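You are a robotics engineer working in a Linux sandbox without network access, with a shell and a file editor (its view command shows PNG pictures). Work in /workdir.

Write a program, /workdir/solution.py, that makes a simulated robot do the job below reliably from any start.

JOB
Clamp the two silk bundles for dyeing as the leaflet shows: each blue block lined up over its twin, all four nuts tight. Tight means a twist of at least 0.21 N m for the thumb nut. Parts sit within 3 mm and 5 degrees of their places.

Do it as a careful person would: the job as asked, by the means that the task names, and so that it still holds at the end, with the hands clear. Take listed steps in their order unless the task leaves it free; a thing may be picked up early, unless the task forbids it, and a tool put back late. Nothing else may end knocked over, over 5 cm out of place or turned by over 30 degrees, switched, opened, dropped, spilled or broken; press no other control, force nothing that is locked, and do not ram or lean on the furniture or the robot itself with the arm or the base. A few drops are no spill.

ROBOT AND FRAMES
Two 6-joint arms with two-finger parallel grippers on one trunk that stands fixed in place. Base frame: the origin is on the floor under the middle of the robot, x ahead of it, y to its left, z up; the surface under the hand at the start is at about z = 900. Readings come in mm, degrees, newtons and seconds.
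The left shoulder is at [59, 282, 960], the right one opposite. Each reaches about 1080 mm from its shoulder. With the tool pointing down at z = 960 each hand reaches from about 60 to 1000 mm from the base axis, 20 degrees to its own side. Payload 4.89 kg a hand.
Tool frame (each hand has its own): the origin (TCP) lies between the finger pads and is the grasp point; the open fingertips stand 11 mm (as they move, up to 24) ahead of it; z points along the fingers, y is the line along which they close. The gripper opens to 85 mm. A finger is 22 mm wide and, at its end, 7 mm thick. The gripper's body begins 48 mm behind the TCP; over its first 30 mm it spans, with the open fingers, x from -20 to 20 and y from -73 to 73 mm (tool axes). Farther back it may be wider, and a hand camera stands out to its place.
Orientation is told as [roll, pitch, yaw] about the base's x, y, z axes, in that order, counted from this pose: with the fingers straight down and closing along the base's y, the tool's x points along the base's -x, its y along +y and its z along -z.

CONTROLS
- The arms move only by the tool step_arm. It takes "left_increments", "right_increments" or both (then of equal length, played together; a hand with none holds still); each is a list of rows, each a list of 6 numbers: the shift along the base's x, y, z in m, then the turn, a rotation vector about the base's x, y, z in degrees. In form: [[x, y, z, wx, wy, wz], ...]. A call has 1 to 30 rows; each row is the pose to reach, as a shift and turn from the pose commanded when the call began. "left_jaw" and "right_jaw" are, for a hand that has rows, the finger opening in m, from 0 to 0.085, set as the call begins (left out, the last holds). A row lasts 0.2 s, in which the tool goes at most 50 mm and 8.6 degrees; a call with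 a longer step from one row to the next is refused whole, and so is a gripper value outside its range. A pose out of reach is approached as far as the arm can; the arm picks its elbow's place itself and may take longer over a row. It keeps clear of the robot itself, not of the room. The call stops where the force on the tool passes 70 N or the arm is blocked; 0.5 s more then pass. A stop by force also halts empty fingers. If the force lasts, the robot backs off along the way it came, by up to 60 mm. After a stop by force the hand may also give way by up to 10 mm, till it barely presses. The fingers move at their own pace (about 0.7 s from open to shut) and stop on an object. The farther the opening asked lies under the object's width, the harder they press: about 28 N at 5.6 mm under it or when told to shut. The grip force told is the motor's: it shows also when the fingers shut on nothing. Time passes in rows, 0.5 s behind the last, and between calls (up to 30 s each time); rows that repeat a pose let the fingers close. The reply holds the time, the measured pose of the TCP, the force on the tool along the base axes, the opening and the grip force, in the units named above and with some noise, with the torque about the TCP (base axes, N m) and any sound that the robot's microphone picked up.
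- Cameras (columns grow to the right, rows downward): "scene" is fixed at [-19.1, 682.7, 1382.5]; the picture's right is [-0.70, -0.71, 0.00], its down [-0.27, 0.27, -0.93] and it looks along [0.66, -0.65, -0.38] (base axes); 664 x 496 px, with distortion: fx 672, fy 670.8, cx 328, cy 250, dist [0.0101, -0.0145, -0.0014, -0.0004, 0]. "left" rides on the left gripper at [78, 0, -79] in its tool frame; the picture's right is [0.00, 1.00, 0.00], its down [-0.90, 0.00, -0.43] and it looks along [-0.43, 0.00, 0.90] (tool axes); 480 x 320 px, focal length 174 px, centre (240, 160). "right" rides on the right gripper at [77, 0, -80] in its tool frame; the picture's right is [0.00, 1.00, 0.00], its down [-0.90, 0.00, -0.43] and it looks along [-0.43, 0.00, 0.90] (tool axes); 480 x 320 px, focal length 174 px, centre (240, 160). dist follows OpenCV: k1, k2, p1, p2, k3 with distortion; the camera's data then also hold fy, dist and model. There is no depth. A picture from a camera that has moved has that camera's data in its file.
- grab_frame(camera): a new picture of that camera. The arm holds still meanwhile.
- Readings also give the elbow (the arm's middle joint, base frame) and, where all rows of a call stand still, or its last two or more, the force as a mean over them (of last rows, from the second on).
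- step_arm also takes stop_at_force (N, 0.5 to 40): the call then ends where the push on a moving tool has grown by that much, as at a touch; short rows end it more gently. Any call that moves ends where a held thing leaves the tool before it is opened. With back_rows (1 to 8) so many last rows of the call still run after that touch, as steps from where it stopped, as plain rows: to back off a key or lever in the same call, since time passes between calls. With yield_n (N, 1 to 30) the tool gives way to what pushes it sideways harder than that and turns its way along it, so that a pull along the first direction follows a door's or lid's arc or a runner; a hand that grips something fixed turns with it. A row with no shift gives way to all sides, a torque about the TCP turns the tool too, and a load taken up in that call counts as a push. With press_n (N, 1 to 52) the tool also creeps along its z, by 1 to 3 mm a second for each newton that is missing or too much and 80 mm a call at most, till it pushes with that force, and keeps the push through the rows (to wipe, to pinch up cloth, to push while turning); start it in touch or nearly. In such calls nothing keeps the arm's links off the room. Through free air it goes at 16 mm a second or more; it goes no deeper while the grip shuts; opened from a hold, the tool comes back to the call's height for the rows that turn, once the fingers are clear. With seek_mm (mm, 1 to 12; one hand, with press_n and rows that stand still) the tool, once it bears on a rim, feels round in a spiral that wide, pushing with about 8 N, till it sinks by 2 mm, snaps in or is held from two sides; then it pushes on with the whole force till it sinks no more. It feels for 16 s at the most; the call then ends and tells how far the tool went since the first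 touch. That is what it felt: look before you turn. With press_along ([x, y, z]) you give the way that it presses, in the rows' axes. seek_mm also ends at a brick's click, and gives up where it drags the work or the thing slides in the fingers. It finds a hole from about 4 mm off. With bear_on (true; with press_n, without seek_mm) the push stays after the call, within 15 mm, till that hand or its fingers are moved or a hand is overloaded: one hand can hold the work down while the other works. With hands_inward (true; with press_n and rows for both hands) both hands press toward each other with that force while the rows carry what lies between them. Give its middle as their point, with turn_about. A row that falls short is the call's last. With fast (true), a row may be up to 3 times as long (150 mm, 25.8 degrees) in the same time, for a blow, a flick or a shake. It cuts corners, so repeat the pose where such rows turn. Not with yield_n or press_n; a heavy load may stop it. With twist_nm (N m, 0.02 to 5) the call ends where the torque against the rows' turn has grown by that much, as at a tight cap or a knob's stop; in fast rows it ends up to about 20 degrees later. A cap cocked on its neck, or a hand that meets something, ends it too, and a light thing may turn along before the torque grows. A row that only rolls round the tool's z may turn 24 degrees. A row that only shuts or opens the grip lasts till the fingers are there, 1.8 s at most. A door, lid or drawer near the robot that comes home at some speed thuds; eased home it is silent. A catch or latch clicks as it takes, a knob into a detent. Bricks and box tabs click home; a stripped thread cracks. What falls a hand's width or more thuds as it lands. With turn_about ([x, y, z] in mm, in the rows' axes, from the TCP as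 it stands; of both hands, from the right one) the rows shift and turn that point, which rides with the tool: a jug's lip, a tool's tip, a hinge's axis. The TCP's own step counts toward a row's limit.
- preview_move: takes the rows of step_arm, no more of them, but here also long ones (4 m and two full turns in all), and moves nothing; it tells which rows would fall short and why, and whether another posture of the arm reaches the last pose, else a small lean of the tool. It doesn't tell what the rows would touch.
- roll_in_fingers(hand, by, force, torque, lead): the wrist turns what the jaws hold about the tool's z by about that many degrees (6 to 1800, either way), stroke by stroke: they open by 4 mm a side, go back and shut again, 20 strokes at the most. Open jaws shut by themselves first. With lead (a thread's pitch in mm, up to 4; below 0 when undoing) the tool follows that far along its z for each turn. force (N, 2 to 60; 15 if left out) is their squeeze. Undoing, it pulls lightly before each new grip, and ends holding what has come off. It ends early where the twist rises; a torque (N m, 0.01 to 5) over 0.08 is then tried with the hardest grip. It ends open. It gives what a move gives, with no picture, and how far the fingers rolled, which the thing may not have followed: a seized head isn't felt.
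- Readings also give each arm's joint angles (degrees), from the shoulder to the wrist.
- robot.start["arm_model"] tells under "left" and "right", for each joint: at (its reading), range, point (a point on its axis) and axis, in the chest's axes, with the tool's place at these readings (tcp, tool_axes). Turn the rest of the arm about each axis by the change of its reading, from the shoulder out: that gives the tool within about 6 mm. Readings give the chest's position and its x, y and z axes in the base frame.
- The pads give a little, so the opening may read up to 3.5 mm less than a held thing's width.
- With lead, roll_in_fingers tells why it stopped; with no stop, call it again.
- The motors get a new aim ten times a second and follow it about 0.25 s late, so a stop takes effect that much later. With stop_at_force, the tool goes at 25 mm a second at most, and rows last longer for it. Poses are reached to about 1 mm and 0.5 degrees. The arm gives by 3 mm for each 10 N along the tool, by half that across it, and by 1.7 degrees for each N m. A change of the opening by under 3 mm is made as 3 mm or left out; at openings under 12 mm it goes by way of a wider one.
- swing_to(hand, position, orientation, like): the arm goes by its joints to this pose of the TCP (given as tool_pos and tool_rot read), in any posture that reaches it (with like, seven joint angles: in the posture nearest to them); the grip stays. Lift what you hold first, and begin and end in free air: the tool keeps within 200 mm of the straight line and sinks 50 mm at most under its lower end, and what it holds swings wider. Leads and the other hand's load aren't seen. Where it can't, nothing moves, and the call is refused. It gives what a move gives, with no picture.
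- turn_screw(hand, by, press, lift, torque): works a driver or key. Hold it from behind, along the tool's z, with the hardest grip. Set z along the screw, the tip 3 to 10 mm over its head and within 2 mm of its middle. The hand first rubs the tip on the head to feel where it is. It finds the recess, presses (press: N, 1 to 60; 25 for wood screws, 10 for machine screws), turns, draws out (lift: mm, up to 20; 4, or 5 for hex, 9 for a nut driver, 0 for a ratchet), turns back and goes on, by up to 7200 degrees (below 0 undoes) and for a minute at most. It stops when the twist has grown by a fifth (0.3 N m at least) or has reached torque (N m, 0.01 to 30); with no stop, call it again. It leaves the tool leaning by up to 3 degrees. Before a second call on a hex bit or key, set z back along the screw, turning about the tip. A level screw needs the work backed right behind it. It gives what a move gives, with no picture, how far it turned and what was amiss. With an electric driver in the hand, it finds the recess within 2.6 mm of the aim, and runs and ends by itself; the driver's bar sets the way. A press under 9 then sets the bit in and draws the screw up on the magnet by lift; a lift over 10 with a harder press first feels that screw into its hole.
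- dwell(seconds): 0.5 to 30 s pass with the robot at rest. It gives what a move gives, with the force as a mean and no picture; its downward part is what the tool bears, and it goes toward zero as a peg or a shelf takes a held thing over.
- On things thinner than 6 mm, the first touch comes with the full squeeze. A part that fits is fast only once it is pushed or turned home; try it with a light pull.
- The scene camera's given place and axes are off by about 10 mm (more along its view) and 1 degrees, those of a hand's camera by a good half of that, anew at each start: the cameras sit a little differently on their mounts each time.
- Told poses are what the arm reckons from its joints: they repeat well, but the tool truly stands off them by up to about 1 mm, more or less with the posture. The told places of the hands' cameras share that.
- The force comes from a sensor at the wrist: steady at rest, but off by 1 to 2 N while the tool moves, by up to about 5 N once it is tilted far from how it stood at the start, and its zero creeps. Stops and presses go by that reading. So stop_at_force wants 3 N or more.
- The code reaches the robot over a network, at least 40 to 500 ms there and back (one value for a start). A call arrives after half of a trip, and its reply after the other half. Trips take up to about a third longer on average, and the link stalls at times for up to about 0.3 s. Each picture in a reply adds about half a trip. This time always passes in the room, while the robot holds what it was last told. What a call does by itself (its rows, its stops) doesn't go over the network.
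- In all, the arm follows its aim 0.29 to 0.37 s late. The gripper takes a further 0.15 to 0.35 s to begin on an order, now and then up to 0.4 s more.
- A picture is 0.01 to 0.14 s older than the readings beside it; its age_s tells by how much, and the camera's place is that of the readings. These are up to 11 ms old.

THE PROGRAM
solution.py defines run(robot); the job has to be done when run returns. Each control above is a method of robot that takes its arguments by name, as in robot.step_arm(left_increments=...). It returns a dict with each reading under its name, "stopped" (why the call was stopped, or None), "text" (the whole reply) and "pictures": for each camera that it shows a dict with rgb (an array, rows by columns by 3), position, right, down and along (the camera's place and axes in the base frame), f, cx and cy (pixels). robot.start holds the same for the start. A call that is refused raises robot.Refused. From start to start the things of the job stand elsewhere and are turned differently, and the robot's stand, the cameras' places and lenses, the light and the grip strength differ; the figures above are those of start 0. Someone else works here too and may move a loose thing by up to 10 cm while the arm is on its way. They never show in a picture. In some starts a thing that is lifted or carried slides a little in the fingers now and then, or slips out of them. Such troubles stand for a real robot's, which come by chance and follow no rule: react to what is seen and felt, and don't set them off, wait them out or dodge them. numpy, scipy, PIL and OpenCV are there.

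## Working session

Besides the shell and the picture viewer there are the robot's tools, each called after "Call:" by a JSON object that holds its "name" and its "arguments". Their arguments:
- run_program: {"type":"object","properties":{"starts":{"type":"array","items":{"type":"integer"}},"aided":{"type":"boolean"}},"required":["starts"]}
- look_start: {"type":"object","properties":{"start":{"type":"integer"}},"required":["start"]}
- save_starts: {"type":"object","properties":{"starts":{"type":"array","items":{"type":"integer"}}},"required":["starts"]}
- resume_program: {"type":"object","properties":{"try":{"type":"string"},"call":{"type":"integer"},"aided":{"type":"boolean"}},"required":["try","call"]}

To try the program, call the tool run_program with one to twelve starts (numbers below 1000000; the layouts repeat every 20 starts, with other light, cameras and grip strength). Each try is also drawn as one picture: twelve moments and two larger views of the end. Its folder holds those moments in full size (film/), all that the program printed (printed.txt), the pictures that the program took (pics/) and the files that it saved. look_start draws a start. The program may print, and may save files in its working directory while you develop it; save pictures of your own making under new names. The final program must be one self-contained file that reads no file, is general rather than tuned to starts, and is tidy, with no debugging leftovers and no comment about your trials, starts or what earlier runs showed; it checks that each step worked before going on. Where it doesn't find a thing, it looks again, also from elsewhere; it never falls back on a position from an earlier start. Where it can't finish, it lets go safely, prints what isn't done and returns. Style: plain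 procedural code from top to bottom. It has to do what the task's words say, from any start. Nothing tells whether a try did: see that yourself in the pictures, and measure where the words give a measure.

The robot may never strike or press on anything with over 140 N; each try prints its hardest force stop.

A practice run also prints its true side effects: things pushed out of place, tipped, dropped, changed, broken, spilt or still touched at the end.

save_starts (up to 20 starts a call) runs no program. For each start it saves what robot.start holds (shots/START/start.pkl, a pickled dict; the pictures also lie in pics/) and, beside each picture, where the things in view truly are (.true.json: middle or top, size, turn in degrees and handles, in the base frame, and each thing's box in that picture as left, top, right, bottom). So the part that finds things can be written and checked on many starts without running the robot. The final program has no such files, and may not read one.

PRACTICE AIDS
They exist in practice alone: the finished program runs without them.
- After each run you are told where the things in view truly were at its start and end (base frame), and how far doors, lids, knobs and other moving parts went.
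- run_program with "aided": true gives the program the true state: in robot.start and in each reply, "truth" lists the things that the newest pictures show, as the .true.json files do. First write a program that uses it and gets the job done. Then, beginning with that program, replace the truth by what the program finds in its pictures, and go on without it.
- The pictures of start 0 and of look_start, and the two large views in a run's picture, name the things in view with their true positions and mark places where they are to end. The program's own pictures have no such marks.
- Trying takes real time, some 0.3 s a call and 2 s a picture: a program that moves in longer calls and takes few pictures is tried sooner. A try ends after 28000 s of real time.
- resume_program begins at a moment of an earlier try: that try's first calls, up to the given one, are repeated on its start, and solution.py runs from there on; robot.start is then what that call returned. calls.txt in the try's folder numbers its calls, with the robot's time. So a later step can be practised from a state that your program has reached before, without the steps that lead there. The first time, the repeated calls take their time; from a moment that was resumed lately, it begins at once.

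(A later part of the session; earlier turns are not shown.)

Call:
{"name": "run_program", "arguments": {"starts": [121,122,123,126,127,128,130,131,133,137,138,139], "aided": true}}

```text
start 121: the program ran to its end; ended at 1232 s after 595 calls; force stops 0; side effects: none; picture: runs/016_start121/film.png
truly, at the start (base frame, mm): dye clamp base middle [655.0, -30.0, 936.0], turned -90.0 degrees; white silk bundle middle [618.0, -255.0, 907.0], turned -93.0 degrees; round resist block middle [754.0, -238.0, 907.0], turned -21.0 degrees; clamp bar middle [805.0, 55.0, 906.0], turned -87.0 degrees; yellow silk bundle middle [646.0, 211.0, 907.0], turned -175.0 degrees; square resist block middle [754.0, 243.0, 907.0], turned 133.0 degrees; clamp bar middle [798.0, -101.0, 906.0], turned -90.0 degrees; thumb nut middle [576.0, 64.0, 908.0], turned 6.0 degrees; thumb nut middle [738.0, -17.0, 908.0], turned -88.0 degrees; thumb nut middle [752.0, 84.0, 908.0], turned 89.0 degrees; thumb nut middle [747.0, -136.0, 908.0], turned 113.0 degrees; dyeing leaflet middle [701.0, -539.0, 1033.0], turned -87.0 degrees
truly, at the end (base frame, mm): dye clamp base middle [653.0, -30.0, 936.0], turned -90.0 degrees; white silk bundle middle [655.0, 55.0, 928.0], turned -90.0 degrees; round resist block middle [654.0, 56.0, 942.0], turned -82.0 degrees; clamp bar middle [654.0, 55.0, 956.0], turned -90.0 degrees; yellow silk bundle middle [654.0, -116.0, 928.0], turned -91.0 degrees; square resist block middle [654.0, -116.0, 942.0], turned 179.0 degrees; clamp bar middle [652.0, -116.0, 956.0], turned -91.0 degrees; thumb nut middle [653.0, 5.0, 970.0], turned -31.0 degrees; thumb nut middle [653.0, -65.0, 970.0], turned -101.0 degrees; thumb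 nut middle [654.0, 105.0, 970.0], turned 80.0 degrees; thumb nut middle [652.0, -165.0, 970.0], turned 46.0 degrees; dyeing leaflet middle [701.0, -539.0, 1033.0], turned -87.0 degrees; orange city block middle [627.0, 715.0, 912.0], turned -10.0 degrees
Both bundles are clamped and all four nuts are tight.

start 122: the program ran to its end; ended at 1263 s after 660 calls; force stops 0; side effects: none; picture: runs/016_start122/film.png
truly, at the start (base frame, mm): dye clamp base middle [672.0, -28.0, 936.0], turned -85.0 degrees; white silk bundle middle [669.0, -266.0, 907.0], turned 46.0 degrees; round resist block middle [794.0, -186.0, 907.0], turned -171.0 degrees; clamp bar middle [854.0, 40.0, 906.0], turned -88.0 degrees; yellow silk bundle middle [695.0, 238.0, 907.0], turned 86.0 degrees; square resist block middle [838.0, 213.0, 907.0], turned 149.0 degrees; clamp bar middle [851.0, -122.0, 906.0], turned -94.0 degrees; thumb nut middle [763.0, 195.0, 908.0], turned 21.0 degrees; thumb nut middle [794.0, 82.0, 908.0], turned -100.0 degrees; thumb nut middle [776.0, -64.0, 908.0], turned -119.0 degrees; thumb nut middle [812.0, -274.0, 908.0], turned -98.0 degrees
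truly, at the end (base frame, mm): dye clamp base middle [668.0, -29.0, 936.0], turned -85.0 degrees; white silk bundle middle [661.0, 56.0, 928.0], turned -85.0 degrees; round resist block middle [660.0, 56.0, 942.0], turned 119.0 degrees; clamp bar middle [676.0, -113.0, 956.0], turned 95.0 degrees; yellow silk bundle middle [676.0, -113.0, 928.0], turned -85.0 degrees; square resist block middle [676.0, -114.0, 942.0], turned -175.0 degrees; clamp bar middle [660.0, 56.0, 956.0], turned 96.0 degrees; thumb nut middle [656.0, 105.0, 970.0], turned -27.0 degrees; thumb nut middle [665.0, 6.0, 970.0], turned -132.0 degrees; thumb nut middle [671.0, -64.0, 970.0], turned -145.0 degrees; thumb nut middle [680.0, -164.0, 970.0], turned -69.0 degrees; dyeing leaflet middle [752.0, -558.0, 1033.0], turned -88.0 degrees
Both bundles are clamped and all four nuts are tight.

start 123: the program ran to its end; ended at 1204 s after 600 calls; force stops 0; side effects: none; picture: runs/016_start123/film.png
truly, at the start (base frame, mm): dye clamp base middle [626.0, -44.0, 936.0], turned -79.0 degrees; white silk bundle middle [693.0, -272.0, 907.0], turned -146.0 degrees; round resist block middle [774.0, -183.0, 907.0], turned 101.0 degrees; clamp bar middle [802.0, 80.0, 906.0], turned 91.0 degrees; yellow silk bundle middle [641.0, 226.0, 907.0], turned 146.0 degrees; square resist block middle [737.0, 243.0, 907.0], turned -119.0 degrees; clamp bar middle [805.0, -66.0, 906.0], turned -90.0 degrees; thumb nut middle [754.0, 151.0, 908.0], turned 114.0 degrees; thumb nut middle [754.0, -103.0, 908.0], turned -50.0 degrees; thumb nut middle [610.0, -258.0, 908.0], turned 23.0 degrees; thumb nut middle [743.0, 74.0, 908.0], turned -52.0 degrees; dyeing leaflet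 middle [707.0, -551.0, 1033.0], turned -92.0 degrees
truly, at the end (base frame, mm): dye clamp base middle [625.0, -46.0, 936.0], turned -79.0 degrees; white silk bundle middle [609.0, 37.0, 928.0], turned 101.0 degrees; round resist block middle [608.0, 39.0, 942.0], turned 36.0 degrees; clamp bar middle [609.0, 39.0, 956.0], turned 101.0 degrees; yellow silk bundle middle [641.0, -130.0, 928.0], turned -79.0 degrees; square resist block middle [640.0, -130.0, 942.0], turned -79.0 degrees; clamp bar middle [640.0, -130.0, 956.0], turned -79.0 degrees; thumb nut middle [599.0, 87.0, 970.0], turned 80.0 degrees; thumb nut middle [631.0, -80.0, 970.0], turned -60.0 degrees; thumb nut middle [618.0, -11.0, 970.0], turned 20.0 degrees; thumb nut middle [650.0, -178.0, 970.0], turned -97.0 degrees; dyeing leaflet middle [707.0, -551.0, 1033.0], turned -92.0 degrees; orange city block middle [627.0, 715.0, 912.0], turned -10.0 degrees
Both bundles are clamped and all four nuts are tight.

start 126: the program ran to its end; ended at 1198 s after 570 calls; force stops 0; side effects: none; picture: runs/016_start126/film.png
truly, at the start (base frame, mm): dye clamp base middle [571.0, 81.0, 936.0], turned -89.0 degrees; white silk bundle middle [589.0, -172.0, 907.0], turned -82.0 degrees; round resist block middle [699.0, -69.0, 907.0], turned -172.0 degrees; clamp bar middle [716.0, 183.0, 906.0], turned -58.0 degrees; yellow silk bundle middle [585.0, 302.0, 907.0], turned -118.0 degrees; square resist block middle [584.0, 412.0, 907.0], turned -45.0 degrees; clamp bar middle [755.0, -15.0, 906.0], turned -93.0 degrees; thumb nut middle [677.0, 377.0, 908.0], turned 143.0 degrees; thumb nut middle [687.0, 64.0, 908.0], turned 48.0 degrees; thumb nut middle [521.0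, -136.0, 908.0], turned 74.0 degrees; thumb nut middle [672.0, 2.0, 908.0], turned 136.0 degrees; dyeing leaflet middle [665.0, -440.0, 1033.0], turned -90.0 degrees
truly, at the end (base frame, mm): dye clamp base middle [569.0, 82.0, 936.0], turned -89.0 degrees; white silk bundle middle [568.0, 166.0, 928.0], turned 91.0 degrees; round resist block middle [566.0, 166.0, 942.0], turned 174.0 degrees; clamp bar middle [567.0, 167.0, 956.0], turned -89.0 degrees; yellow silk bundle middle [571.0, -3.0, 928.0], turned 91.0 degrees; square resist block middle [570.0, -3.0, 942.0], turned 1.0 degrees; clamp bar middle [570.0, -3.0, 956.0], turned 91.0 degrees; thumb nut middle [566.0, 217.0, 970.0], turned 93.0 degrees; thumb nut middle [568.0, 117.0, 970.0], turned 35.0 degrees; thumb nut middle [569.0, 47.0, 970.0], turned 77.0 degrees; thumb nut middle [571.0, -53.0, 970.0], turned 106.0 degrees; dyeing leaflet middle [665.0, -440.0, 1033.0], turned -90.0 degrees
Both bundles are clamped and all four nuts are tight.

start 127: the program ran to its end; ended at 1309 s after 611 calls; force stops 0; side effects: none; picture: runs/016_start127/film.png
truly, at the start (base frame, mm): dye clamp base middle [604.0, -71.0, 936.0], turned -90.0 degrees; white silk bundle middle [553.0, -324.0, 907.0], turned -102.0 degrees; round resist block middle [681.0, -282.0, 907.0], turned -65.0 degrees; clamp bar middle [706.0, -109.0, 906.0], turned -96.0 degrees; yellow silk bundle middle [534.0, 160.0, 907.0], turned 123.0 degrees; square resist block middle [661.0, 220.0, 907.0], turned -81.0 degrees; clamp bar middle [682.0, -354.0, 906.0], turned -8.0 degrees; thumb nut middle [621.0, 128.0, 908.0], turned -148.0 degrees; thumb nut middle [517.0, -137.0, 908.0], turned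 159.0 degrees; thumb nut middle [703.0, 102.0, 908.0], turned -156.0 degrees; thumb nut middle [517.0, -248.0, 908.0], turned 148.0 degrees; dyeing leaflet middle [679.0, -600.0, 1033.0], turned -90.0 degrees
truly, at the end (base frame, mm): dye clamp base middle [601.0, -71.0, 936.0], turned -90.0 degrees; white silk bundle middle [601.0, 16.0, 928.0], turned 90.0 degrees; round resist block middle [600.0, 15.0, 942.0], turned -110.0 degrees; clamp bar middle [601.0, 15.0, 956.0], turned 90.0 degrees; yellow silk bundle middle [602.0, -155.0, 928.0], turned 90.0 degrees; square resist block middle [600.0, -155.0, 942.0], turned 0.0 degrees; clamp bar middle [600.0, -156.0, 956.0], turned 90.0 degrees; thumb nut middle [601.0, -206.0, 970.0], turned -74.0 degrees; thumb nut middle [601.0, -36.0, 970.0], turned 159.0 degrees; thumb nut middle [601.0, -106.0, 970.0], turned 150.0 degrees; thumb nut middle [601.0, 64.0, 970.0], turned -160.0 degrees; dyeing leaflet middle [679.0, -600.0, 1033.0], turned -90.0 degrees
Both bundles are clamped and all four nuts are tight.

start 128: the program ran to its end; ended at 1320 s after 679 calls; force stops 0; side effects: none; picture: runs/016_start128/film.png
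truly, at the start (base frame, mm): dye clamp base middle [755.0, -80.0, 936.0], turned -90.0 degrees; white silk bundle middle [681.0, -361.0, 907.0], turned -1.0 degrees; round resist block middle [744.0, -281.0, 907.0], turned 83.0 degrees; clamp bar middle [719.0, 201.0, 906.0], turned 15.0 degrees; yellow silk bundle middle [845.0, 218.0, 907.0], turned 50.0 degrees; square resist block middle [863.0, 3.0, 907.0], turned -16.0 degrees; clamp bar middle [897.0, -142.0, 906.0], turned -94.0 degrees; thumb nut middle [671.0, -54.0, 908.0], turned -176.0 degrees; thumb nut middle [869.0, -263.0, 908.0], turned 10.0 degrees; thumb nut middle [831.0, -350.0, 908.0], turned 95.0 degrees; thumb nut middle [843.0, -138.0, 908.0], turned -69.0 degrees
truly, at the end (base frame, mm): dye clamp base middle [753.0, -80.0, 936.0], turned -90.0 degrees; white silk bundle middle [753.0, 6.0, 928.0], turned -90.0 degrees; round resist block middle [753.0, 5.0, 942.0], turned -21.0 degrees; clamp bar middle [753.0, 6.0, 956.0], turned -90.0 degrees; yellow silk bundle middle [752.0, -164.0, 928.0], turned 90.0 degrees; square resist block middle [754.0, -164.0, 942.0], turned 179.0 degrees; clamp bar middle [752.0, -165.0, 956.0], turned -90.0 degrees; thumb nut middle [753.0, -115.0, 970.0], turned 160.0 degrees; thumb nut middle [753.0, 55.0, 970.0], turned 36.0 degrees; thumb nut middle [753.0, -215.0, 970.0], turned -172.0 degrees; thumb nut middle [753.0, -45.0, 970.0], turned -92.0 degrees
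Both bundles are clamped and all four nuts are tight.

start 130: the program ran to its end; ended at 1436 s after 681 calls; force stops 0; side effects: none; picture: runs/016_start130/film.png
truly, at the start (base frame, mm): dye clamp base middle [573.0, -68.0, 936.0], turned -86.0 degrees; white silk bundle middle [565.0, -324.0, 907.0], turned 4.0 degrees; round resist block middle [705.0, -330.0, 907.0], turned -70.0 degrees; clamp bar middle [751.0, -44.0, 906.0], turned -94.0 degrees; yellow silk bundle middle [592.0, 254.0, 907.0], turned 116.0 degrees; square resist block middle [718.0, 174.0, 907.0], turned -33.0 degrees; clamp bar middle [759.0, -213.0, 906.0], turned 92.0 degrees; thumb nut middle [680.0, -37.0, 908.0], turned -51.0 degrees; thumb nut middle [688.0, -105.0, 908.0], turned 176.0 degrees; thumb nut middle [680.0, -164.0, 908.0], turned -56.0 degrees; thumb nut middle [706.0, -257.0, 908.0], turned -81.0 degrees; dyeing leaflet middle [646.0, -586.0, 1033.0], turned -89.0 degrees
truly, at the end (base frame, mm): dye clamp base middle [570.0, -69.0, 936.0], turned -87.0 degrees; white silk bundle middle [567.0, 17.0, 928.0], turned -87.0 degrees; round resist block middle [566.0, 16.0, 942.0], turned -82.0 degrees; clamp bar middle [564.0, 17.0, 956.0], turned -87.0 degrees; yellow silk bundle middle [575.0, -154.0, 928.0], turned -87.0 degrees; square resist block middle [573.0, -155.0, 942.0], turned 3.0 degrees; clamp bar middle [575.0, -155.0, 956.0], turned 92.0 degrees; thumb nut middle [572.0, -104.0, 970.0], turned -84.0 degrees; thumb nut middle [568.0, -34.0, 970.0], turned 160.0 degrees; thumb nut middle [563.0, 66.0, 970.0], turned -66.0 degrees; thumb nut middle [577.0, -204.0, 970.0], turned -100.0 degrees; dyeing leaflet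 middle [646.0, -586.0, 1033.0], turned -89.0 degrees
Not done: tightening at the square block.

start 131: the program ran to its end; ended at 664 s after 456 calls; force stops 0; side effects: none; picture: runs/016_start131/film.png
truly, at the start (base frame, mm): dye clamp base middle [711.0, 18.0, 936.0], turned -85.0 degrees; white silk bundle middle [696.0, -222.0, 907.0], turned 10.0 degrees; round resist block middle [840.0, -276.0, 907.0], turned 1.0 degrees; clamp bar middle [825.0, 52.0, 906.0], turned -99.0 degrees; yellow silk bundle middle [680.0, 263.0, 907.0], turned 60.0 degrees; square resist block middle [835.0, 172.0, 907.0], turned 52.0 degrees; clamp bar middle [826.0, -101.0, 906.0], turned 81.0 degrees; thumb nut middle [832.0, 280.0, 908.0], turned -80.0 degrees; thumb nut middle [613.0, 92.0, 908.0], turned -112.0 degrees; thumb nut middle [619.0, -200.0, 908.0], turned -131.0 degrees; thumb nut middle [832.0, -211.0, 908.0], turned 94.0 degrees
truly, at the end (base frame, mm): dye clamp base middle [710.0, 18.0, 936.0], turned -85.0 degrees; white silk bundle middle [704.0, 104.0, 928.0], turned -86.0 degrees; round resist block middle [703.0, 102.0, 942.0], turned 155.0 degrees; clamp bar middle [703.0, 102.0, 956.0], turned -85.0 degrees; yellow silk bundle middle [717.0, -68.0, 928.0], turned 95.0 degrees; square resist block middle [717.0, -68.0, 942.0], turned 95.0 degrees; clamp bar middle [716.0, -67.0, 956.0], turned 95.0 degrees; thumb nut middle [699.0, 152.0, 976.0], turned -88.0 degrees; thumb nut middle [707.0, 53.0, 976.0], turned -123.0 degrees; thumb nut middle [721.0, -116.0, 970.0], turned -138.0 degrees; thumb nut middle [713.0, -17.0, 976.0], turned 115.0 degrees
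Stopped: no nut is to be found.
Not done: nut at +135 mm, tightening at the round block, tightening at the square block.

start 133: the program ran to its end; ended at 1372 s after 657 calls; force stops 0; side effects: none; picture: runs/016_start133/film.png
truly, at the start (base frame, mm): dye clamp base middle [655.0, 20.0, 936.0], turned -90.0 degrees; white silk bundle middle [655.0, -200.0, 907.0], turned 132.0 degrees; round resist block middle [779.0, -192.0, 907.0], turned -115.0 degrees; clamp bar middle [771.0, 360.0, 906.0], turned -80.0 degrees; yellow silk bundle middle [655.0, 350.0, 907.0], turned 167.0 degrees; square resist block middle [782.0, 136.0, 907.0], turned -17.0 degrees; clamp bar middle [798.0, -60.0, 906.0], turned -89.0 degrees; thumb nut middle [798.0, 233.0, 908.0], turned 148.0 degrees; thumb nut middle [708.0, 220.0, 908.0], turned 57.0 degrees; thumb nut middle [741.0, -104.0, 908.0], turned 162.0 degrees; thumb nut middle [773.0, 54.0, 908.0], turned 49.0 degrees; dyeing leaflet middle [692.0, -495.0, 1033.0], turned -84.0 degrees
truly, at the end (base frame, mm): dye clamp base middle [652.0, 19.0, 936.0], turned -91.0 degrees; white silk bundle middle [653.0, 103.0, 928.0], turned 89.0 degrees; round resist block middle [653.0, 104.0, 942.0], turned 175.0 degrees; clamp bar middle [653.0, 103.0, 956.0], turned -90.0 degrees; yellow silk bundle middle [652.0, -67.0, 928.0], turned -91.0 degrees; square resist block middle [651.0, -67.0, 942.0], turned 0.0 degrees; clamp bar middle [652.0, -66.0, 956.0], turned -91.0 degrees; thumb nut middle [653.0, 154.0, 970.0], turned 109.0 degrees; thumb nut middle [652.0, -16.0, 970.0], turned 87.0 degrees; thumb nut middle [651.0, -116.0, 970.0], turned 118.0 degrees; thumb nut middle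 [652.0, 54.0, 970.0], turned 25.0 degrees; dyeing leaflet middle [693.0, -496.0, 1033.0], turned -84.0 degrees
Both bundles are clamped and all four nuts are tight.

start 137: the program ran to its end; ended at 1386 s after 678 calls; force stops 0; side effects: none; picture: runs/016_start137/film.png
truly, at the start (base frame, mm): dye clamp base middle [629.0, -17.0, 936.0], turned -88.0 degrees; white silk bundle middle [582.0, -273.0, 907.0], turned 88.0 degrees; round resist block middle [768.0, -294.0, 907.0], turned 163.0 degrees; clamp bar middle [734.0, 153.0, 906.0], turned 100.0 degrees; yellow silk bundle middle [609.0, 288.0, 907.0], turned -127.0 degrees; square resist block middle [775.0, 282.0, 907.0], turned -49.0 degrees; clamp bar middle [803.0, -143.0, 906.0], turned -95.0 degrees; thumb nut middle [672.0, 186.0, 908.0], turned 12.0 degrees; thumb nut middle [744.0, 5.0, 908.0], turned -108.0 degrees; thumb nut middle [716.0, -46.0, 908.0], turned -87.0 degrees; thumb nut middle [728.0, -133.0, 908.0], turned 104.0 degrees; dyeing leaflet middle [692.0, -553.0, 1033.0], turned -93.0 degrees
truly, at the end (base frame, mm): dye clamp base middle [627.0, -18.0, 936.0], turned -88.0 degrees; white silk bundle middle [624.0, 67.0, 928.0], turned -88.0 degrees; round resist block middle [625.0, 68.0, 942.0], turned 150.0 degrees; clamp bar middle [624.0, 67.0, 956.0], turned 91.0 degrees; yellow silk bundle middle [631.0, -103.0, 928.0], turned -88.0 degrees; square resist block middle [631.0, -103.0, 942.0], turned 2.0 degrees; clamp bar middle [631.0, -103.0, 956.0], turned -88.0 degrees; thumb nut middle [622.0, 117.0, 970.0], turned -61.0 degrees; thumb nut middle [633.0, -153.0, 970.0], turned -151.0 degrees; thumb nut middle [629.0, -53.0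, 970.0], turned -112.0 degrees; thumb nut middle [626.0, 17.0, 970.0], turned 97.0 degrees; dyeing leaflet middle [692.0, -553.0, 1033.0], turned -93.0 degrees
Both bundles are clamped and all four nuts are tight.

start 138: the program ran to its end; ended at 1602 s after 684 calls; force stops 0; side effects: none; picture: runs/016_start138/film.png
truly, at the start (base frame, mm): dye clamp base middle [655.0, 70.0, 936.0], turned -90.0 degrees; white silk bundle middle [645.0, -161.0, 907.0], turned 27.0 degrees; round resist block middle [795.0, -173.0, 907.0], turned -78.0 degrees; clamp bar middle [794.0, 176.0, 906.0], turned -83.0 degrees; yellow silk bundle middle [702.0, 294.0, 907.0], turned 23.0 degrees; square resist block middle [696.0, 451.0, 907.0], turned 99.0 degrees; clamp bar middle [751.0, -38.0, 906.0], turned 87.0 degrees; thumb nut middle [564.0, 236.0, 908.0], turned 33.0 degrees; thumb nut middle [740.0, 219.0, 908.0], turned 104.0 degrees; thumb nut middle [568.0, -62.0, 908.0], turned -54.0 degrees; thumb nut middle [552.0, 139.0, 908.0], turned 117.0 degrees; dyeing leaflet middle [687.0, -430.0, 1033.0], turned -90.0 degrees
truly, at the end (base frame, mm): dye clamp base middle [652.0, 70.0, 936.0], turned -91.0 degrees; white silk bundle middle [653.0, 154.0, 928.0], turned -91.0 degrees; round resist block middle [653.0, 155.0, 942.0], turned -93.0 degrees; clamp bar middle [653.0, 156.0, 956.0], turned -91.0 degrees; yellow silk bundle middle [651.0, -16.0, 928.0], turned 89.0 degrees; square resist block middle [651.0, -15.0, 942.0], turned 90.0 degrees; clamp bar middle [650.0, -15.0, 956.0], turned -90.0 degrees; thumb nut middle [653.0, 205.0, 970.0], turned -25.0 degrees; thumb nut middle [651.0, 35.0, 970.0], turned 101.0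 degrees; thumb nut middle [650.0, -65.0, 970.0], turned -88.0 degrees; thumb nut middle [652.0, 105.0, 970.0], turned 100.0 degrees; dyeing leaflet middle [687.0, -430.0, 1033.0], turned -90.0 degrees
Not done: tightening at the square block.

start 139: the program ran to its end; ended at 1377 s after 650 calls; force stops 0; side effects: none; picture: runs/016_start139/film.png
truly, at the start (base frame, mm): dye clamp base middle [655.0, 20.0, 936.0], turned -90.0 degrees; white silk bundle middle [617.0, -213.0, 907.0], turned -138.0 degrees; round resist block middle [710.0, -225.0, 907.0], turned -64.0 degrees; clamp bar middle [773.0, 118.0, 906.0], turned -54.0 degrees; yellow silk bundle middle [619.0, 339.0, 907.0], turned -60.0 degrees; square resist block middle [698.0, 239.0, 907.0], turned -40.0 degrees; clamp bar middle [784.0, -107.0, 906.0], turned -91.0 degrees; thumb nut middle [790.0, 276.0, 908.0], turned -174.0 degrees; thumb nut middle [742.0, 21.0, 908.0], turned 95.0 degrees; thumb nut middle [568.0, -91.0, 908.0], turned -164.0 degrees; thumb nut middle [773.0, -235.0, 908.0], turned -108.0 degrees
truly, at the end (base frame, mm): dye clamp base middle [653.0, 21.0, 936.0], turned -90.0 degrees; white silk bundle middle [654.0, 105.0, 928.0], turned 90.0 degrees; round resist block middle [653.0, 106.0, 942.0], turned -34.0 degrees; clamp bar middle [654.0, 105.0, 956.0], turned -90.0 degrees; yellow silk bundle middle [654.0, -66.0, 928.0], turned 90.0 degrees; square resist block middle [654.0, -65.0, 942.0], turned 0.0 degrees; clamp bar middle [653.0, -65.0, 956.0], turned -90.0 degrees; thumb nut middle [653.0, 156.0, 970.0], turned 146.0 degrees; thumb nut middle [653.0, 56.0, 970.0], turned 72.0 degrees; thumb nut middle [653.0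, -14.0, 970.0], turned -166.0 degrees; thumb nut middle [653.0, -114.0, 970.0], turned -160.0 degrees; dyeing leaflet middle [685.0, -488.0, 1033.0], turned -92.0 degrees
Both bundles are clamped and all four nuts are tight.
```

```bash
cd /workdir; for r in 130 138; do echo == $r; awk '/hold_base/{f++} f>=1' runs/016_start$r/log.txt | grep -v "twist_nm.*\[\]$" | grep -v stop_at_force | sed -e "s/'hand': //; s/'by': 120, 'lead': 1.0, //; s/, 'force': 30//; s/the twist at the wrist rose to the torque asked for/REACHED/" | cut -c1-200 | grep -v tighten; done
```

```text
== 130
[ 521  486] hold_base right 1 -> None 
[ 525  491] look 91 left (562.3 64.1 1044.5) y-22.8 t0.2 w 43.1
[ 525  491] fit_base v91 -> True (570.3 -69.4 900.0) y-86.5 t0.0 TRUE [571, -69, 936] y-86 t0
[ 532  500] gap_under left -135.00 -> 5.80 
[ 540  513] gap_under left -35.00 -> 5.90 
[ 616  636] run_down left -35.00 5.90 5.30 -> False 
[ 695  769] run_down left -135.00 5.80 5.20 -> False 
[ 701  779] gap_under left -135.00 -> 0.60 
[ 710  794] gap_under left -35.00 -> 0.60 
[ 722  815] run_down left -35.00 0.00 0.40 -> False 
[ 737  844] run_down left -135.00 0.00 0.80 -> False 
[ 750  868]    play left 18 {'twist_nm': 0.12} (567.7 -34.8 989.5) y28.5 t0.1 F [0.3, -1.7, 0.0] T [0.09, 0.09, 0.01] w 28.4 ['stopped in row 10 (left hand): the torque grew by the amount asked; the c
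[ 752  871] run_down left -35.00 0.00 0.80 -> True 
[ 757  913]    roll {'left', 'torque': 0.36} [562.2, 65.7, 990.5] [0.0, -0.1, 4.7] T [0.17, -0.06, 0.0] [('stopped', 'REACHED'), ('fingers rolled', 13.0), ('strokes', 2)]
[ 778  964]    roll {'left', 'torque': 0.36} [567.9, -34.2, 991.6] [0.1, -0.2, -38.2] T [0.12, 0.01, 0.0] [('stopped', 'REACHED'), ('fingers rolled', 60.0), ('strokes', 2)]
[ 804 1010]    roll {'left', 'torque': 0.32} [561.2, 65.8, 990.3] [0.1, -0.3, 1.6] T [0.11, 0.0, 0.01] [('stopped', 'REACHED'), ('fingers rolled', 8.0), ('strokes', 2)]
[ 826 1051]    roll {'left', 'torque': 0.32} [567.5, -33.8, 990.1] [-0.1, -0.3, 3.1] T [0.11, 0.03, 0.03] [('stopped', 'REACHED'), ('fingers rolled', 0.0), ('strokes', 2)]
[ 848 1062] clamp -1 -> True 
[ 854 1066] look 92 left (560.7 -39.7 1120.3) y0.1 t0.1 w 85.1
[ 854 1067] fit_base v92 -> True (571.2 -69.4 900.0) y-86.4 t0.0 TRUE [571, -68, 936] y-86 t0
[ 854 1067] find_base_again left -> None 
[ 864 1076]    play left 6 {'press_n': 25, 'press_along': [0, 0, -1], 'bear_on': True} (523.9 69.9 940.6) y3.6 t15.2 F [-3.5, 2.3, 23.2] T [0.19, 0.21, 0.05] w 0.0 []
[ 864 1076] hold_base left -1 -> None 
[ 868 1084] look 93 right (572.5 -103.3 1044.9) y19.0 t0.4 w 42.9
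[ 868 1084] fit_base v93 -> True (571.6 -69.2 900.0) y-86.5 t0.0 TRUE [571, -68, 936] y-86 t0
[ 874 1093] gap_under right 35.00 -> 5.60 
[ 882 1106] gap_under right 135.00 -> 5.50 
[ 957 1250] run_down right 135.00 5.50 4.90 -> False 
[1037 1405] run_down right 35.00 5.60 5.00 -> False 
[1044 1417] gap_under right 35.00 -> 0.70 
[1053 1433] gap_under right 135.00 -> 0.70 
[1065 1457] run_down right 135.00 0.00 0.40 -> False 
[1081 1490] run_down right 35.00 0.00 0.80 -> False 
[1096 1521]    play right 18 {'twist_nm': 0.12} (580.3 -204.2 989.6) y-119.3 t0.2 F [1.3, 0.1, -1.4] T [-0.12, -0.02, -0.26] w 27.5 ['stopped in row 18 (right hand): the torque grew by the amount aske
[1097 1526] run_down right 135.00 0.00 0.80 -> True 
[1105 1563]    roll {'right', 'torque': 0.36} [574.4, -104.1, 989.7] [0.3, -0.4, -60.7] T [-0.09, 0.1, -0.01] [('stopped', None), ('fingers rolled', 120.0), ('strokes', 2)]
[1124 1619]    roll {'right', 'torque': 0.36} [581.3, -204.2, 989.8] [0.0, 0.1, 12.9] T [-0.06, 0.04, -0.01] [('stopped', 'REACHED'), ('fingers rolled', 54.0), ('strokes', 2)]
[1148 1671]    roll {'right', 'torque': 0.32} [573.9, -103.6, 991.0] [-0.3, -0.3, 28.8] T [-0.06, 0.07, 0.0] [('stopped', 'REACHED'), ('fingers rolled', 55.0), ('strokes', 2)]
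[1172 1719]    roll {'right', 'torque': 0.32} [580.7, -203.9, 989.6] [-0.2, -0.5, 12.5] T [-0.14, 0.08, -0.01] [('stopped', 'REACHED'), ('fingers rolled', 55.0), ('strokes', 2)]
[1196 1769]    roll {'right', 'torque': 0.3} [572.7, -104.4, 991.7] [-0.2, -0.1, 30.1] T [-0.09, 0.06, -0.01] [('stopped', 'REACHED'), ('fingers rolled', 55.0), ('strokes', 2)]
[1221 1804]    roll {'right', 'torque': 0.3} [580.3, -205.8, 989.7] [0.0, 0.0, -71.5] T [-0.08, 0.03, 0.0] [('stopped', None), ('fingers rolled', 120.0), ('strokes', 2)]
[1239 1857]    roll {'right', 'torque': 0.28} [574.3, -103.5, 991.5] [-0.3, -0.3, 27.9] T [-0.08, 0.09, -0.01] [('stopped', 'REACHED'), ('fingers rolled', 53.0), ('strokes', 2)]
[1263 1907]    roll {'right', 'torque': 0.28} [579.6, -203.5, 990.0] [-0.2, -0.1, 11.8] T [-0.15, 0.11, -0.01] [('stopped', 'REACHED'), ('fingers rolled', 34.0), ('strokes', 2)]
[1286 1959]    roll {'right', 'torque': 0.26} [573.7, -103.8, 991.1] [-0.3, -0.3, 28.7] T [-0.11, 0.05, -0.02] [('stopped', 'REACHED'), ('fingers rolled', 27.0), ('strokes', 2)]
[1310 2004]    roll {'right', 'torque': 0.26} [579.5, -203.1, 990.8] [-0.2, -0.1, 48.4] T [-0.13, 0.0, 0.0] [('stopped', 'REACHED'), ('fingers rolled', 0.0), ('strokes', 2)]
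[1332 2052]    roll {'right', 'torque': 0.25} [573.7, -104.2, 990.7] [-0.1, -0.2, 27.6] T [-0.1, 0.02, 0.0] [('stopped', 'REACHED'), ('fingers rolled', 56.0), ('strokes', 2)]
[1357 2098]    roll {'right', 'torque': 0.25} [579.1, -202.6, 991.2] [-0.1, -0.1, 49.3] T [-0.11, -0.02, -0.01] [('stopped', 'REACHED'), ('fingers rolled', 0.0), ('strokes', 2)]
[1379 2143]    roll {'right', 'torque': 0.24} [572.3, -104.5, 991.0] [0.0, -0.3, 55.7] T [-0.13, 0.01, 0.0] [('stopped', 'REACHED'), ('fingers rolled', 30.0), ('strokes', 2)]
[1403 2200]    roll {'right', 'torque': 0.24} [577.6, -204.1, 990.3] [-0.2, -0.5, 10.4] T [-0.09, 0.02, -0.01] [('stopped', 'REACHED'), ('fingers rolled', 72.0), ('strokes', 2)]
[1428 2214] clamp 1 -> False 
[1436 2221] END
== 138
[ 448  418] hold_base right 1 -> None 
[ 451  423] look 81 left (653.2 206.3 1045.3) y-7.8 t0.3 w 43.9
[ 451  423] fit_base v81 -> True (654.4 71.1 900.0) y-89.9 t0.0 TRUE [654, 71, 936] y-90 t0
[ 458  429] gap_under left -135.00 -> 6.00 
[ 466  439] gap_under left -35.00 -> 5.90 
[ 542  568] run_down left -35.00 5.90 5.30 -> False 
[ 636  737] run_down left -135.00 6.00 5.40 -> False 
[ 642  747] gap_under left -135.00 -> 0.40 
[ 651  761] gap_under left -35.00 -> 0.80 
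[ 662  783] run_down left -35.00 0.00 0.40 -> False 
[ 676  808]    play left 18 {'twist_nm': 0.12} (654.2 205.8 989.0) y-135.6 t0.0 F [0.2, 3.1, -0.2] T [-0.03, 0.19, -0.1] w 27.6 ['stopped in row 18 (left hand): the torque grew by the amount asked; th
[ 678  812] run_down left -135.00 0.00 0.80 -> True 
[ 684  847]    roll {'left', 'torque': 0.36} [654.4, 105.9, 990.0] [-0.1, 0.0, -95.9] T [-0.02, 0.08, 0.0] [('stopped', None), ('fingers rolled', 120.0), ('strokes', 2)]
[ 701  897]    roll {'left', 'torque': 0.36} [654.5, 206.1, 990.8] [0.0, -0.5, -2.5] T [0.01, 0.15, 0.0] [('stopped', 'REACHED'), ('fingers rolled', 50.0), ('strokes', 2)]
[ 725  930]    roll {'left', 'torque': 0.32} [654.4, 106.8, 989.3] [0.0, 0.0, -96.5] T [0.0, 0.12, 0.01] [('stopped', None), ('fingers rolled', 120.0), ('strokes', 2)]
[ 744  978]    roll {'left', 'torque': 0.32} [653.7, 206.1, 991.2] [0.0, -0.6, -2.9] T [-0.06, 0.08, 0.01] [('stopped', 'REACHED'), ('fingers rolled', 57.0), ('strokes', 2)]
[ 767 1022]    roll {'left', 'torque': 0.3} [653.4, 106.3, 990.8] [0.2, -0.3, -13.0] T [0.09, 0.14, 0.0] [('stopped', 'REACHED'), ('fingers rolled', 56.0), ('strokes', 2)]
[ 792 1070]    roll {'left', 'torque': 0.3} [652.7, 206.3, 990.0] [-0.1, -0.5, -3.0] T [0.01, 0.06, 0.01] [('stopped', 'REACHED'), ('fingers rolled', 57.0), ('strokes', 2)]
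[ 815 1110]    roll {'left', 'torque': 0.28} [655.5, 106.7, 991.0] [-0.4, 0.0, 21.3] T [0.05, 0.21, 0.01] [('stopped', 'REACHED'), ('fingers rolled', 0.0), ('strokes', 2)]
[ 836 1158]    roll {'left', 'torque': 0.28} [654.1, 206.0, 989.9] [-0.2, -0.1, -2.9] T [0.03, 0.16, 0.01] [('stopped', 'REACHED'), ('fingers rolled', 56.0), ('strokes', 2)]
[ 859 1204]    roll {'left', 'torque': 0.26} [653.4, 106.3, 991.6] [-0.1, -0.3, -12.8] T [0.07, 0.2, 0.0] [('stopped', 'REACHED'), ('fingers rolled', 56.0), ('strokes', 2)]
[ 884 1247]    roll {'left', 'torque': 0.26} [653.2, 206.0, 990.6] [0.1, 0.1, -3.8] T [0.01, 0.04, 0.01] [('stopped', 'REACHED'), ('fingers rolled', 35.0), ('strokes', 2)]
[ 908 1293]    roll {'left', 'torque': 0.25} [654.9, 106.1, 990.4] [0.0, -0.2, -13.5] T [0.04, 0.1, 0.01] [('stopped', 'REACHED'), ('fingers rolled', 35.0), ('strokes', 2)]
[ 930 1338]    roll {'left', 'torque': 0.25} [652.6, 206.2, 990.6] [0.1, -0.6, -4.4] T [0.03, 0.12, 0.01] [('stopped', 'REACHED'), ('fingers rolled', 73.0), ('strokes', 2)]
[ 956 1375]    roll {'left', 'torque': 0.24} [655.4, 106.9, 990.7] [-0.3, 0.3, 23.5] T [-0.01, 0.1, 0.01] [('stopped', 'REACHED'), ('fingers rolled', 1.0), ('strokes', 2)]
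[ 977 1415]    roll {'left', 'torque': 0.24} [653.8, 206.1, 990.2] [-0.1, -0.4, 30.9] T [0.03, 0.14, 0.02] [('stopped', 'REACHED'), ('fingers rolled', 0.0), ('strokes', 2)]
[ 998 1425] clamp -1 -> True 
[1005 1432] look 82 left (644.8 101.6 1119.3) y-0.1 t0.2 w 85.2
[1005 1432] fit_base v82 -> True (654.1 71.7 900.0) y-89.9 t0.0 TRUE [654, 71, 936] y-90 t0
[1005 1432] find_base_again left -> None 
[1015 1441]    play left 6 {'press_n': 25, 'press_along': [0, 0, -1], 'bear_on': True} (614.7 214.3 940.9) y-0.1 t15.3 F [-3.0, 1.5, 25.5] T [0.04, 0.36, 0.03] w 0.0 []
[1015 1441] hold_base left -1 -> None 
[1020 1451] look 83 right (654.9 36.9 1045.2) y27.5 t0.4 w 43.2
[1020 1451] fit_base v83 -> True (652.9 72.2 900.0) y-89.9 t0.0 TRUE [654, 71, 936] y-90 t0
[1027 1461] gap_under right 35.00 -> 5.60 
[1035 1474] gap_under right 135.00 -> 6.00 
[1122 1639] run_down right 135.00 6.00 5.40 -> False 
[1202 1794] run_down right 35.00 5.60 5.00 -> False 
[1208 1805] gap_under right 35.00 -> 0.90 
[1217 1820] gap_under right 135.00 -> 0.70 
[1230 1845] run_down right 135.00 0.00 0.40 -> False 
[1246 1875] run_down right 35.00 0.00 0.80 -> False 
[1259 1899]    play right 18 {'twist_nm': 0.12} (654.1 -62.5 989.7) y51.0 t0.3 F [1.9, 0.7, -0.3] T [0.01, -0.06, -0.06] w 29.6 ['stopped in row 12 (right hand): the torque grew by the amount asked; t
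[1261 1902] run_down right 135.00 0.00 0.80 -> True 
[1266 1955]    roll {'right', 'torque': 0.36} [653.1, 36.2, 991.3] [0.0, 0.0, -32.7] T [-0.06, 0.02, 0.0] [('stopped', 'it turns too hard, or the strokes slip, at about 0.34 N m'), ('fingers rolled', 
[1293 2005]    roll {'right', 'torque': 0.36} [653.4, -63.4, 990.7] [-0.1, -0.5, 30.4] T [-0.13, 0.0, 0.01] [('stopped', 'REACHED'), ('fingers rolled', 20.0), ('strokes', 2)]
[1316 2052]    roll {'right', 'torque': 0.32} [653.6, 37.2, 991.1] [-0.4, -0.1, 36.8] T [-0.09, 0.04, 0.02] [('stopped', 'REACHED'), ('fingers rolled', 54.0), ('strokes', 2)]
[1340 2100]    roll {'right', 'torque': 0.32} [653.3, -62.3, 991.1] [-0.4, -0.4, 26.0] T [-0.05, 0.05, 0.0] [('stopped', 'REACHED'), ('fingers rolled', 56.0), ('strokes', 2)]
[1365 2144]    roll {'right', 'torque': 0.3} [652.2, 37.0, 990.7] [-0.3, -0.5, 36.0] T [-0.04, 0.01, 0.0] [('stopped', 'REACHED'), ('fingers rolled', 57.0), ('strokes', 2)]
[1389 2197]    roll {'right', 'torque': 0.3} [652.0, -63.7, 991.5] [0.0, -0.2, 26.5] T [-0.08, 0.07, 0.0] [('stopped', 'REACHED'), ('fingers rolled', 58.0), ('strokes', 2)]
[1413 2247]    roll {'right', 'torque': 0.28} [653.3, 38.0, 990.6] [-0.5, -0.2, 34.5] T [-0.11, 0.05, -0.01] [('stopped', 'REACHED'), ('fingers rolled', 56.0), ('strokes', 2)]
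[1436 2296]    roll {'right', 'torque': 0.28} [653.3, -62.7, 990.9] [-0.4, -0.3, 25.7] T [-0.12, -0.01, 0.0] [('stopped', 'REACHED'), ('fingers rolled', 28.0), ('strokes', 2)]
[1458 2344]    roll {'right', 'torque': 0.26} [651.9, 36.9, 991.9] [0.0, -0.3, 33.8] T [-0.16, 0.1, 0.0] [('stopped', 'REACHED'), ('fingers rolled', 56.0), ('strokes', 2)]
[1482 2387]    roll {'right', 'torque': 0.26} [653.5, -62.6, 991.3] [-0.1, -0.4, 23.2] T [-0.17, 0.02, 0.0] [('stopped', 'REACHED'), ('fingers rolled', 35.0), ('strokes', 2)]
[1504 2428]    roll {'right', 'torque': 0.25} [652.2, 38.8, 991.8] [-0.3, -0.1, 58.1] T [-0.15, 0.03, -0.01] [('stopped', 'REACHED'), ('fingers rolled', 29.0), ('strokes', 2)]
[1525 2472]    roll {'right', 'torque': 0.25} [652.6, -62.9, 990.5] [-0.1, -0.1, 22.3] T [-0.08, 0.02, 0.01] [('stopped', 'REACHED'), ('fingers rolled', 34.0), ('strokes', 2)]
[1548 2520]    roll {'right', 'torque': 0.24} [653.4, 38.5, 992.0] [-0.1, -0.4, 32.8] T [-0.1, 0.02, -0.01] [('stopped', 'REACHED'), ('fingers rolled', 56.0), ('strokes', 2)]
[1572 2559]    roll {'right', 'torque': 0.24} [651.8, -61.9, 991.0] [-0.1, -0.1, 59.2] T [-0.05, 0.07, 0.01] [('stopped', 'REACHED'), ('fingers rolled', 1.0), ('strokes', 2)]
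[1593 2569] clamp 1 -> False 
[1602 2575] END
```

```bash
cd /workdir && awk '/install nut \(35/{f++} f>=1' runs/016_start131/log.txt | cut -c1-330 | head -60
```

```text
[ 464  441] install nut (35.0 0.0 67.6) y-0.0 t0.0 -> None 
[ 464  444] plan_move [nut@(895.5 53.9 900.0) y-0.0 t0.0] (135.0 0.0 67.6) y-0.0 t0.0 -> plan(nut ('left', False, -12, 0) cost 8 tgt (628.0 -72.0 900.0) y-15.0 t0.0 relay) 
[ 475  450] look 87 left (891.9 54.1 1024.5) y-15.0 t12.0 w 43.5
[ 475  450] refit_part left nut@(894.7 54.2 900.0) y-0.0 t0.0 -> True TRUE [894, 55, 914] y-142 t180
[ 477  451] look 88 left (891.2 54.7 958.2) y-15.0 t12.0 w 43.5
[ 477  451] refit_part left nut@(895.3 54.2 900.0) y-0.0 t0.0 -> True TRUE [894, 55, 914] y-142 t180
[ 481  456]    play left 10 {'stop_at_force': 5} (891.9 55.4 929.1) y-15.0 t12.0 F [-0.3, -1.0, 0.9] T [0.13, -0.06, 0.03] w 43.5 []
[ 483  464] look 89 left (892.2 55.4 930.5) y-15.0 t11.9 w 29.6
[ 483  464] fit_in_hand v89 nut (2.7 -0.0 30.6) y-14.7 t12.0 -> [(2.8 -0.2 30.2) y-14.7 t10.8 0.52] 
[ 483  464] pick plan(nut ('left', False, -12, 0) cost 8 tgt (628.0 -72.0 900.0) y-15.0 t0.0 relay) -> True 
[ 489  471] look 90 left (624.9 -69.9 1025.2) y-29.8 t12.1 w 29.6
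[ 489  471] fit_in_hand v90 nut (2.8 -0.2 30.2) y-14.7 t10.8 -> [(2.8 -0.3 30.2) y-14.7 t11.5 0.64] 
[ 489  471] check_load left v90 -> True in_hand [ 2.7  -0.   30.59] seen-first [-0.02 -0.13 -0.01] (628.3 -72.1 994.4) y-14.8 t0.1 | TRUE [627, -71, 1008] y-156 t179
[ 491  472] look 91 left (624.9 -70.5 950.4) y-29.8 t12.1 w 29.6
[ 491  472] fit_in_hand v91 nut (2.8 -0.3 30.2) y-14.7 t11.5 -> [(2.5 -0.2 30.5) y-14.8 t10.6 0.64] 
[ 491  472] check_load left v91 -> True in_hand [ 2.69 -0.   30.55] seen-first [-0.29 -0.04  0.32] (628.4 -72.1 919.7) y-14.8 t0.1 | TRUE [627, -71, 934] y-156 t179
[ 495  476] creep left (624.8 -70.1 945.4) y-30.0 t12.0 -> None err [ 0.12 -0.26 -0.34] yaw 0.20
[ 498  478]    play left 9 {'stop_at_force': 4.0} (624.8 -70.4 925.5) y-30.1 t11.9 F [-0.6, -1.1, -0.5] T [0.14, -0.08, 0.07] w 29.6 []
[ 498  478] load_level left -> 895.06 
[ 502  481] place plan(nut ('left', False, -12, 0) cost 8 tgt (628.0 -72.0 900.0) y-15.0 t0.0 relay) -> True 
[ 502  481] plan_move [nut@(628.0 -72.0 900.0) y-15.0 t0.0] (135.0 0.0 67.6) y-0.0 t0.0 -> plan(nut ('right', False, 0, 0) cost -2 tgt (720.6 -116.5 967.6) y-10.3 t0.0 ) 
[ 511  486] look 92 right (628.2 -71.8 1024.9) y14.9 t0.0 w 44.1
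[ 511  486] refit_part right nut@(625.4 -71.2 900.0) y-15.0 t0.0 -> True TRUE [627, -71, 908] y-155 t180
[ 512  487] look 93 right (625.1 -71.3 956.5) y14.9 t0.0 w 43.5
[ 512  487] refit_part right nut@(624.5 -71.5 900.0) y-15.0 t0.0 -> True TRUE [627, -71, 908] y-155 t180
[ 516  489]    play right 10 {'stop_at_force': 5} (624.4 -71.5 926.4) y14.9 t0.1 F [-0.3, -0.9, -0.6] T [0.13, -0.04, 0.02] w 44.1 []
[ 519  491] look 94 right (624.4 -71.5 926.4) y14.9 t0.0 w 29.6
[ 519  491] fit_in_hand v94 nut (-0.6 -0.0 26.4) y30.0 t0.0 -> [(-1.5 0.1 29.1) y30.0 t2.8 0.67] 
[ 519  491] pick plan(nut ('right', False, 0, 0) cost -2 tgt (720.6 -116.5 967.6) y-10.3 t0.0 ) -> True 
[ 523  496] look 95 right (720.0 -117.2 1024.8) y19.7 t0.1 w 29.6
[ 523  496] fit_in_hand v95 nut (-1.5 0.1 29.1) y30.0 t2.8 -> [(-2.5 -0.3 30.3) y30.0 t1.9 0.67] 
[ 523  496] check_load right v95 -> True in_hand [-0.55 -0.   26.22] seen-first [-0.95 -0.33  1.14] (720.4 -116.8 998.5) y-10.3 t0.1 | TRUE [723, -117, 1006] y-150 t180
[ 523  496] fit_base v95 -> True (710.0 18.1 900.0) y-85.3 t0.0 TRUE [710, 18, 936] y-85 t0
[ 525  497] look 96 right (720.1 -117.2 1008.6) y19.7 t0.1 w 29.6
[ 525  497] fit_in_hand v96 nut (-2.5 -0.3 30.3) y30.0 t1.9 -> [(-3.0 -0.3 30.6) y30.0 t1.2 0.63] 
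[ 525  497] check_load right v96 -> True in_hand [-0.55 -0.   25.94] seen-first [-1.43 -0.33  1.52] (720.1 -116.6 982.4) y-10.4 t0.1 | TRUE [723, -116, 990] y-150 t180
[ 525  497] fit_base v96 -> True (709.6 18.3 900.0) y-85.3 t0.0 TRUE [710, 18, 936] y-85 t0
[ 530  502] creep right (720.1 -116.4 1001.4) y19.7 t0.0 -> None err [-0.02 -0.66 -0.14] yaw 0.08
[ 534  506]    play right 7 {'stop_at_force': 9} (720.2 -116.3 988.3) y19.6 t0.3 F [0.4, -0.4, 0.3] T [0.03, 0.05, 0.02] w 28.1 []
[ 534  506] load_level right -> 962.36 
[ 534  506] put_on_studs right (720.6 -116.3 967.6) y-10.3 t0.0 -> True 
[ 538  508] place plan(nut ('right', False, 0, 0) cost -2 tgt (720.6 -116.5 967.6) y-10.3 t0.0 ) -> True 
[ 538  509] look 97 right (720.1 -116.5 1024.6) y19.6 t0.3 w 44.4
[ 538  509] fit_base v97 -> True (709.7 18.2 900.0) y-85.4 t0.0 TRUE [710, 18, 936] y-85 t0
[ 538  509] sits_right right nut@(716.9 -116.7 967.6) y-10.4 t0.0 (135.0 -0.0 67.6) y75.0 t0.0 -> False (-3.6 -1.0 0.0) y-0.0 t0.0 TRUE [721, -116, 970] y-138 t180
[ 538  509] plan_move [nut@(716.9 -116.7 967.6) y-10.4 t0.0] (135.0 0.0 67.6) y-0.0 t0.0 -> plan(nut ('right', False, 0, 0) cost -2 tgt (720.6 -116.3 967.6) y-10.4 t0.0 ) 
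[ 540  510] look 98 right (716.9 -116.8 1067.8) y19.6 t0.1 w 44.4
[ 540  510] refit_part right nut@(716.1 -117.5 967.6) y-10.4 t0.0 -> True TRUE [721, -116, 970] y-138 t180
[ 541  511] look 99 right (715.8 -117.3 1024.2) y19.7 t0.1 w 44.1
[ 541  511] refit_part right nut@(716.1 -117.5 967.6) y-10.4 t0.0 -> False TRUE [721, -116, 970] y-138 t180
[ 544  513] pick plan(nut ('right', False, 0, 0) cost -2 tgt (720.6 -116.3 967.6) y-10.4 t0.0 ) -> False 
[ 551  519] look 100 left (729.4 308.0 1215.0) y0.1 t0.1 w 85.3
[ 553  520] look 101 left (670.0 147.3 1150.3) y0.1 t0.1 w 85.3
[ 555  521] look 102 left (779.6 167.6 1110.1) y0.1 t0.1 w 85.3
[ 562  525] look 103 right (729.2 -271.0 1214.3) y0.1 t0.1 w 85.3
[ 564  527] look 104 right (669.5 -111.3 1150.1) y-0.0 t0.1 w 85.3
[ 566  528] look 105 right (779.4 -131.4 1109.9) y-0.0 t0.1 w 85.3
[ 566  528] map_parts [v100 v101 v102 v103] -> [nut] 
[ 572  531] look 106 left (589.2 347.7 1214.4) y0.3 t0.1 w 85.3
[ 574  533] look 107 left (779.9 347.6 1214.7) y0.3 t0.1 w 85.3
```

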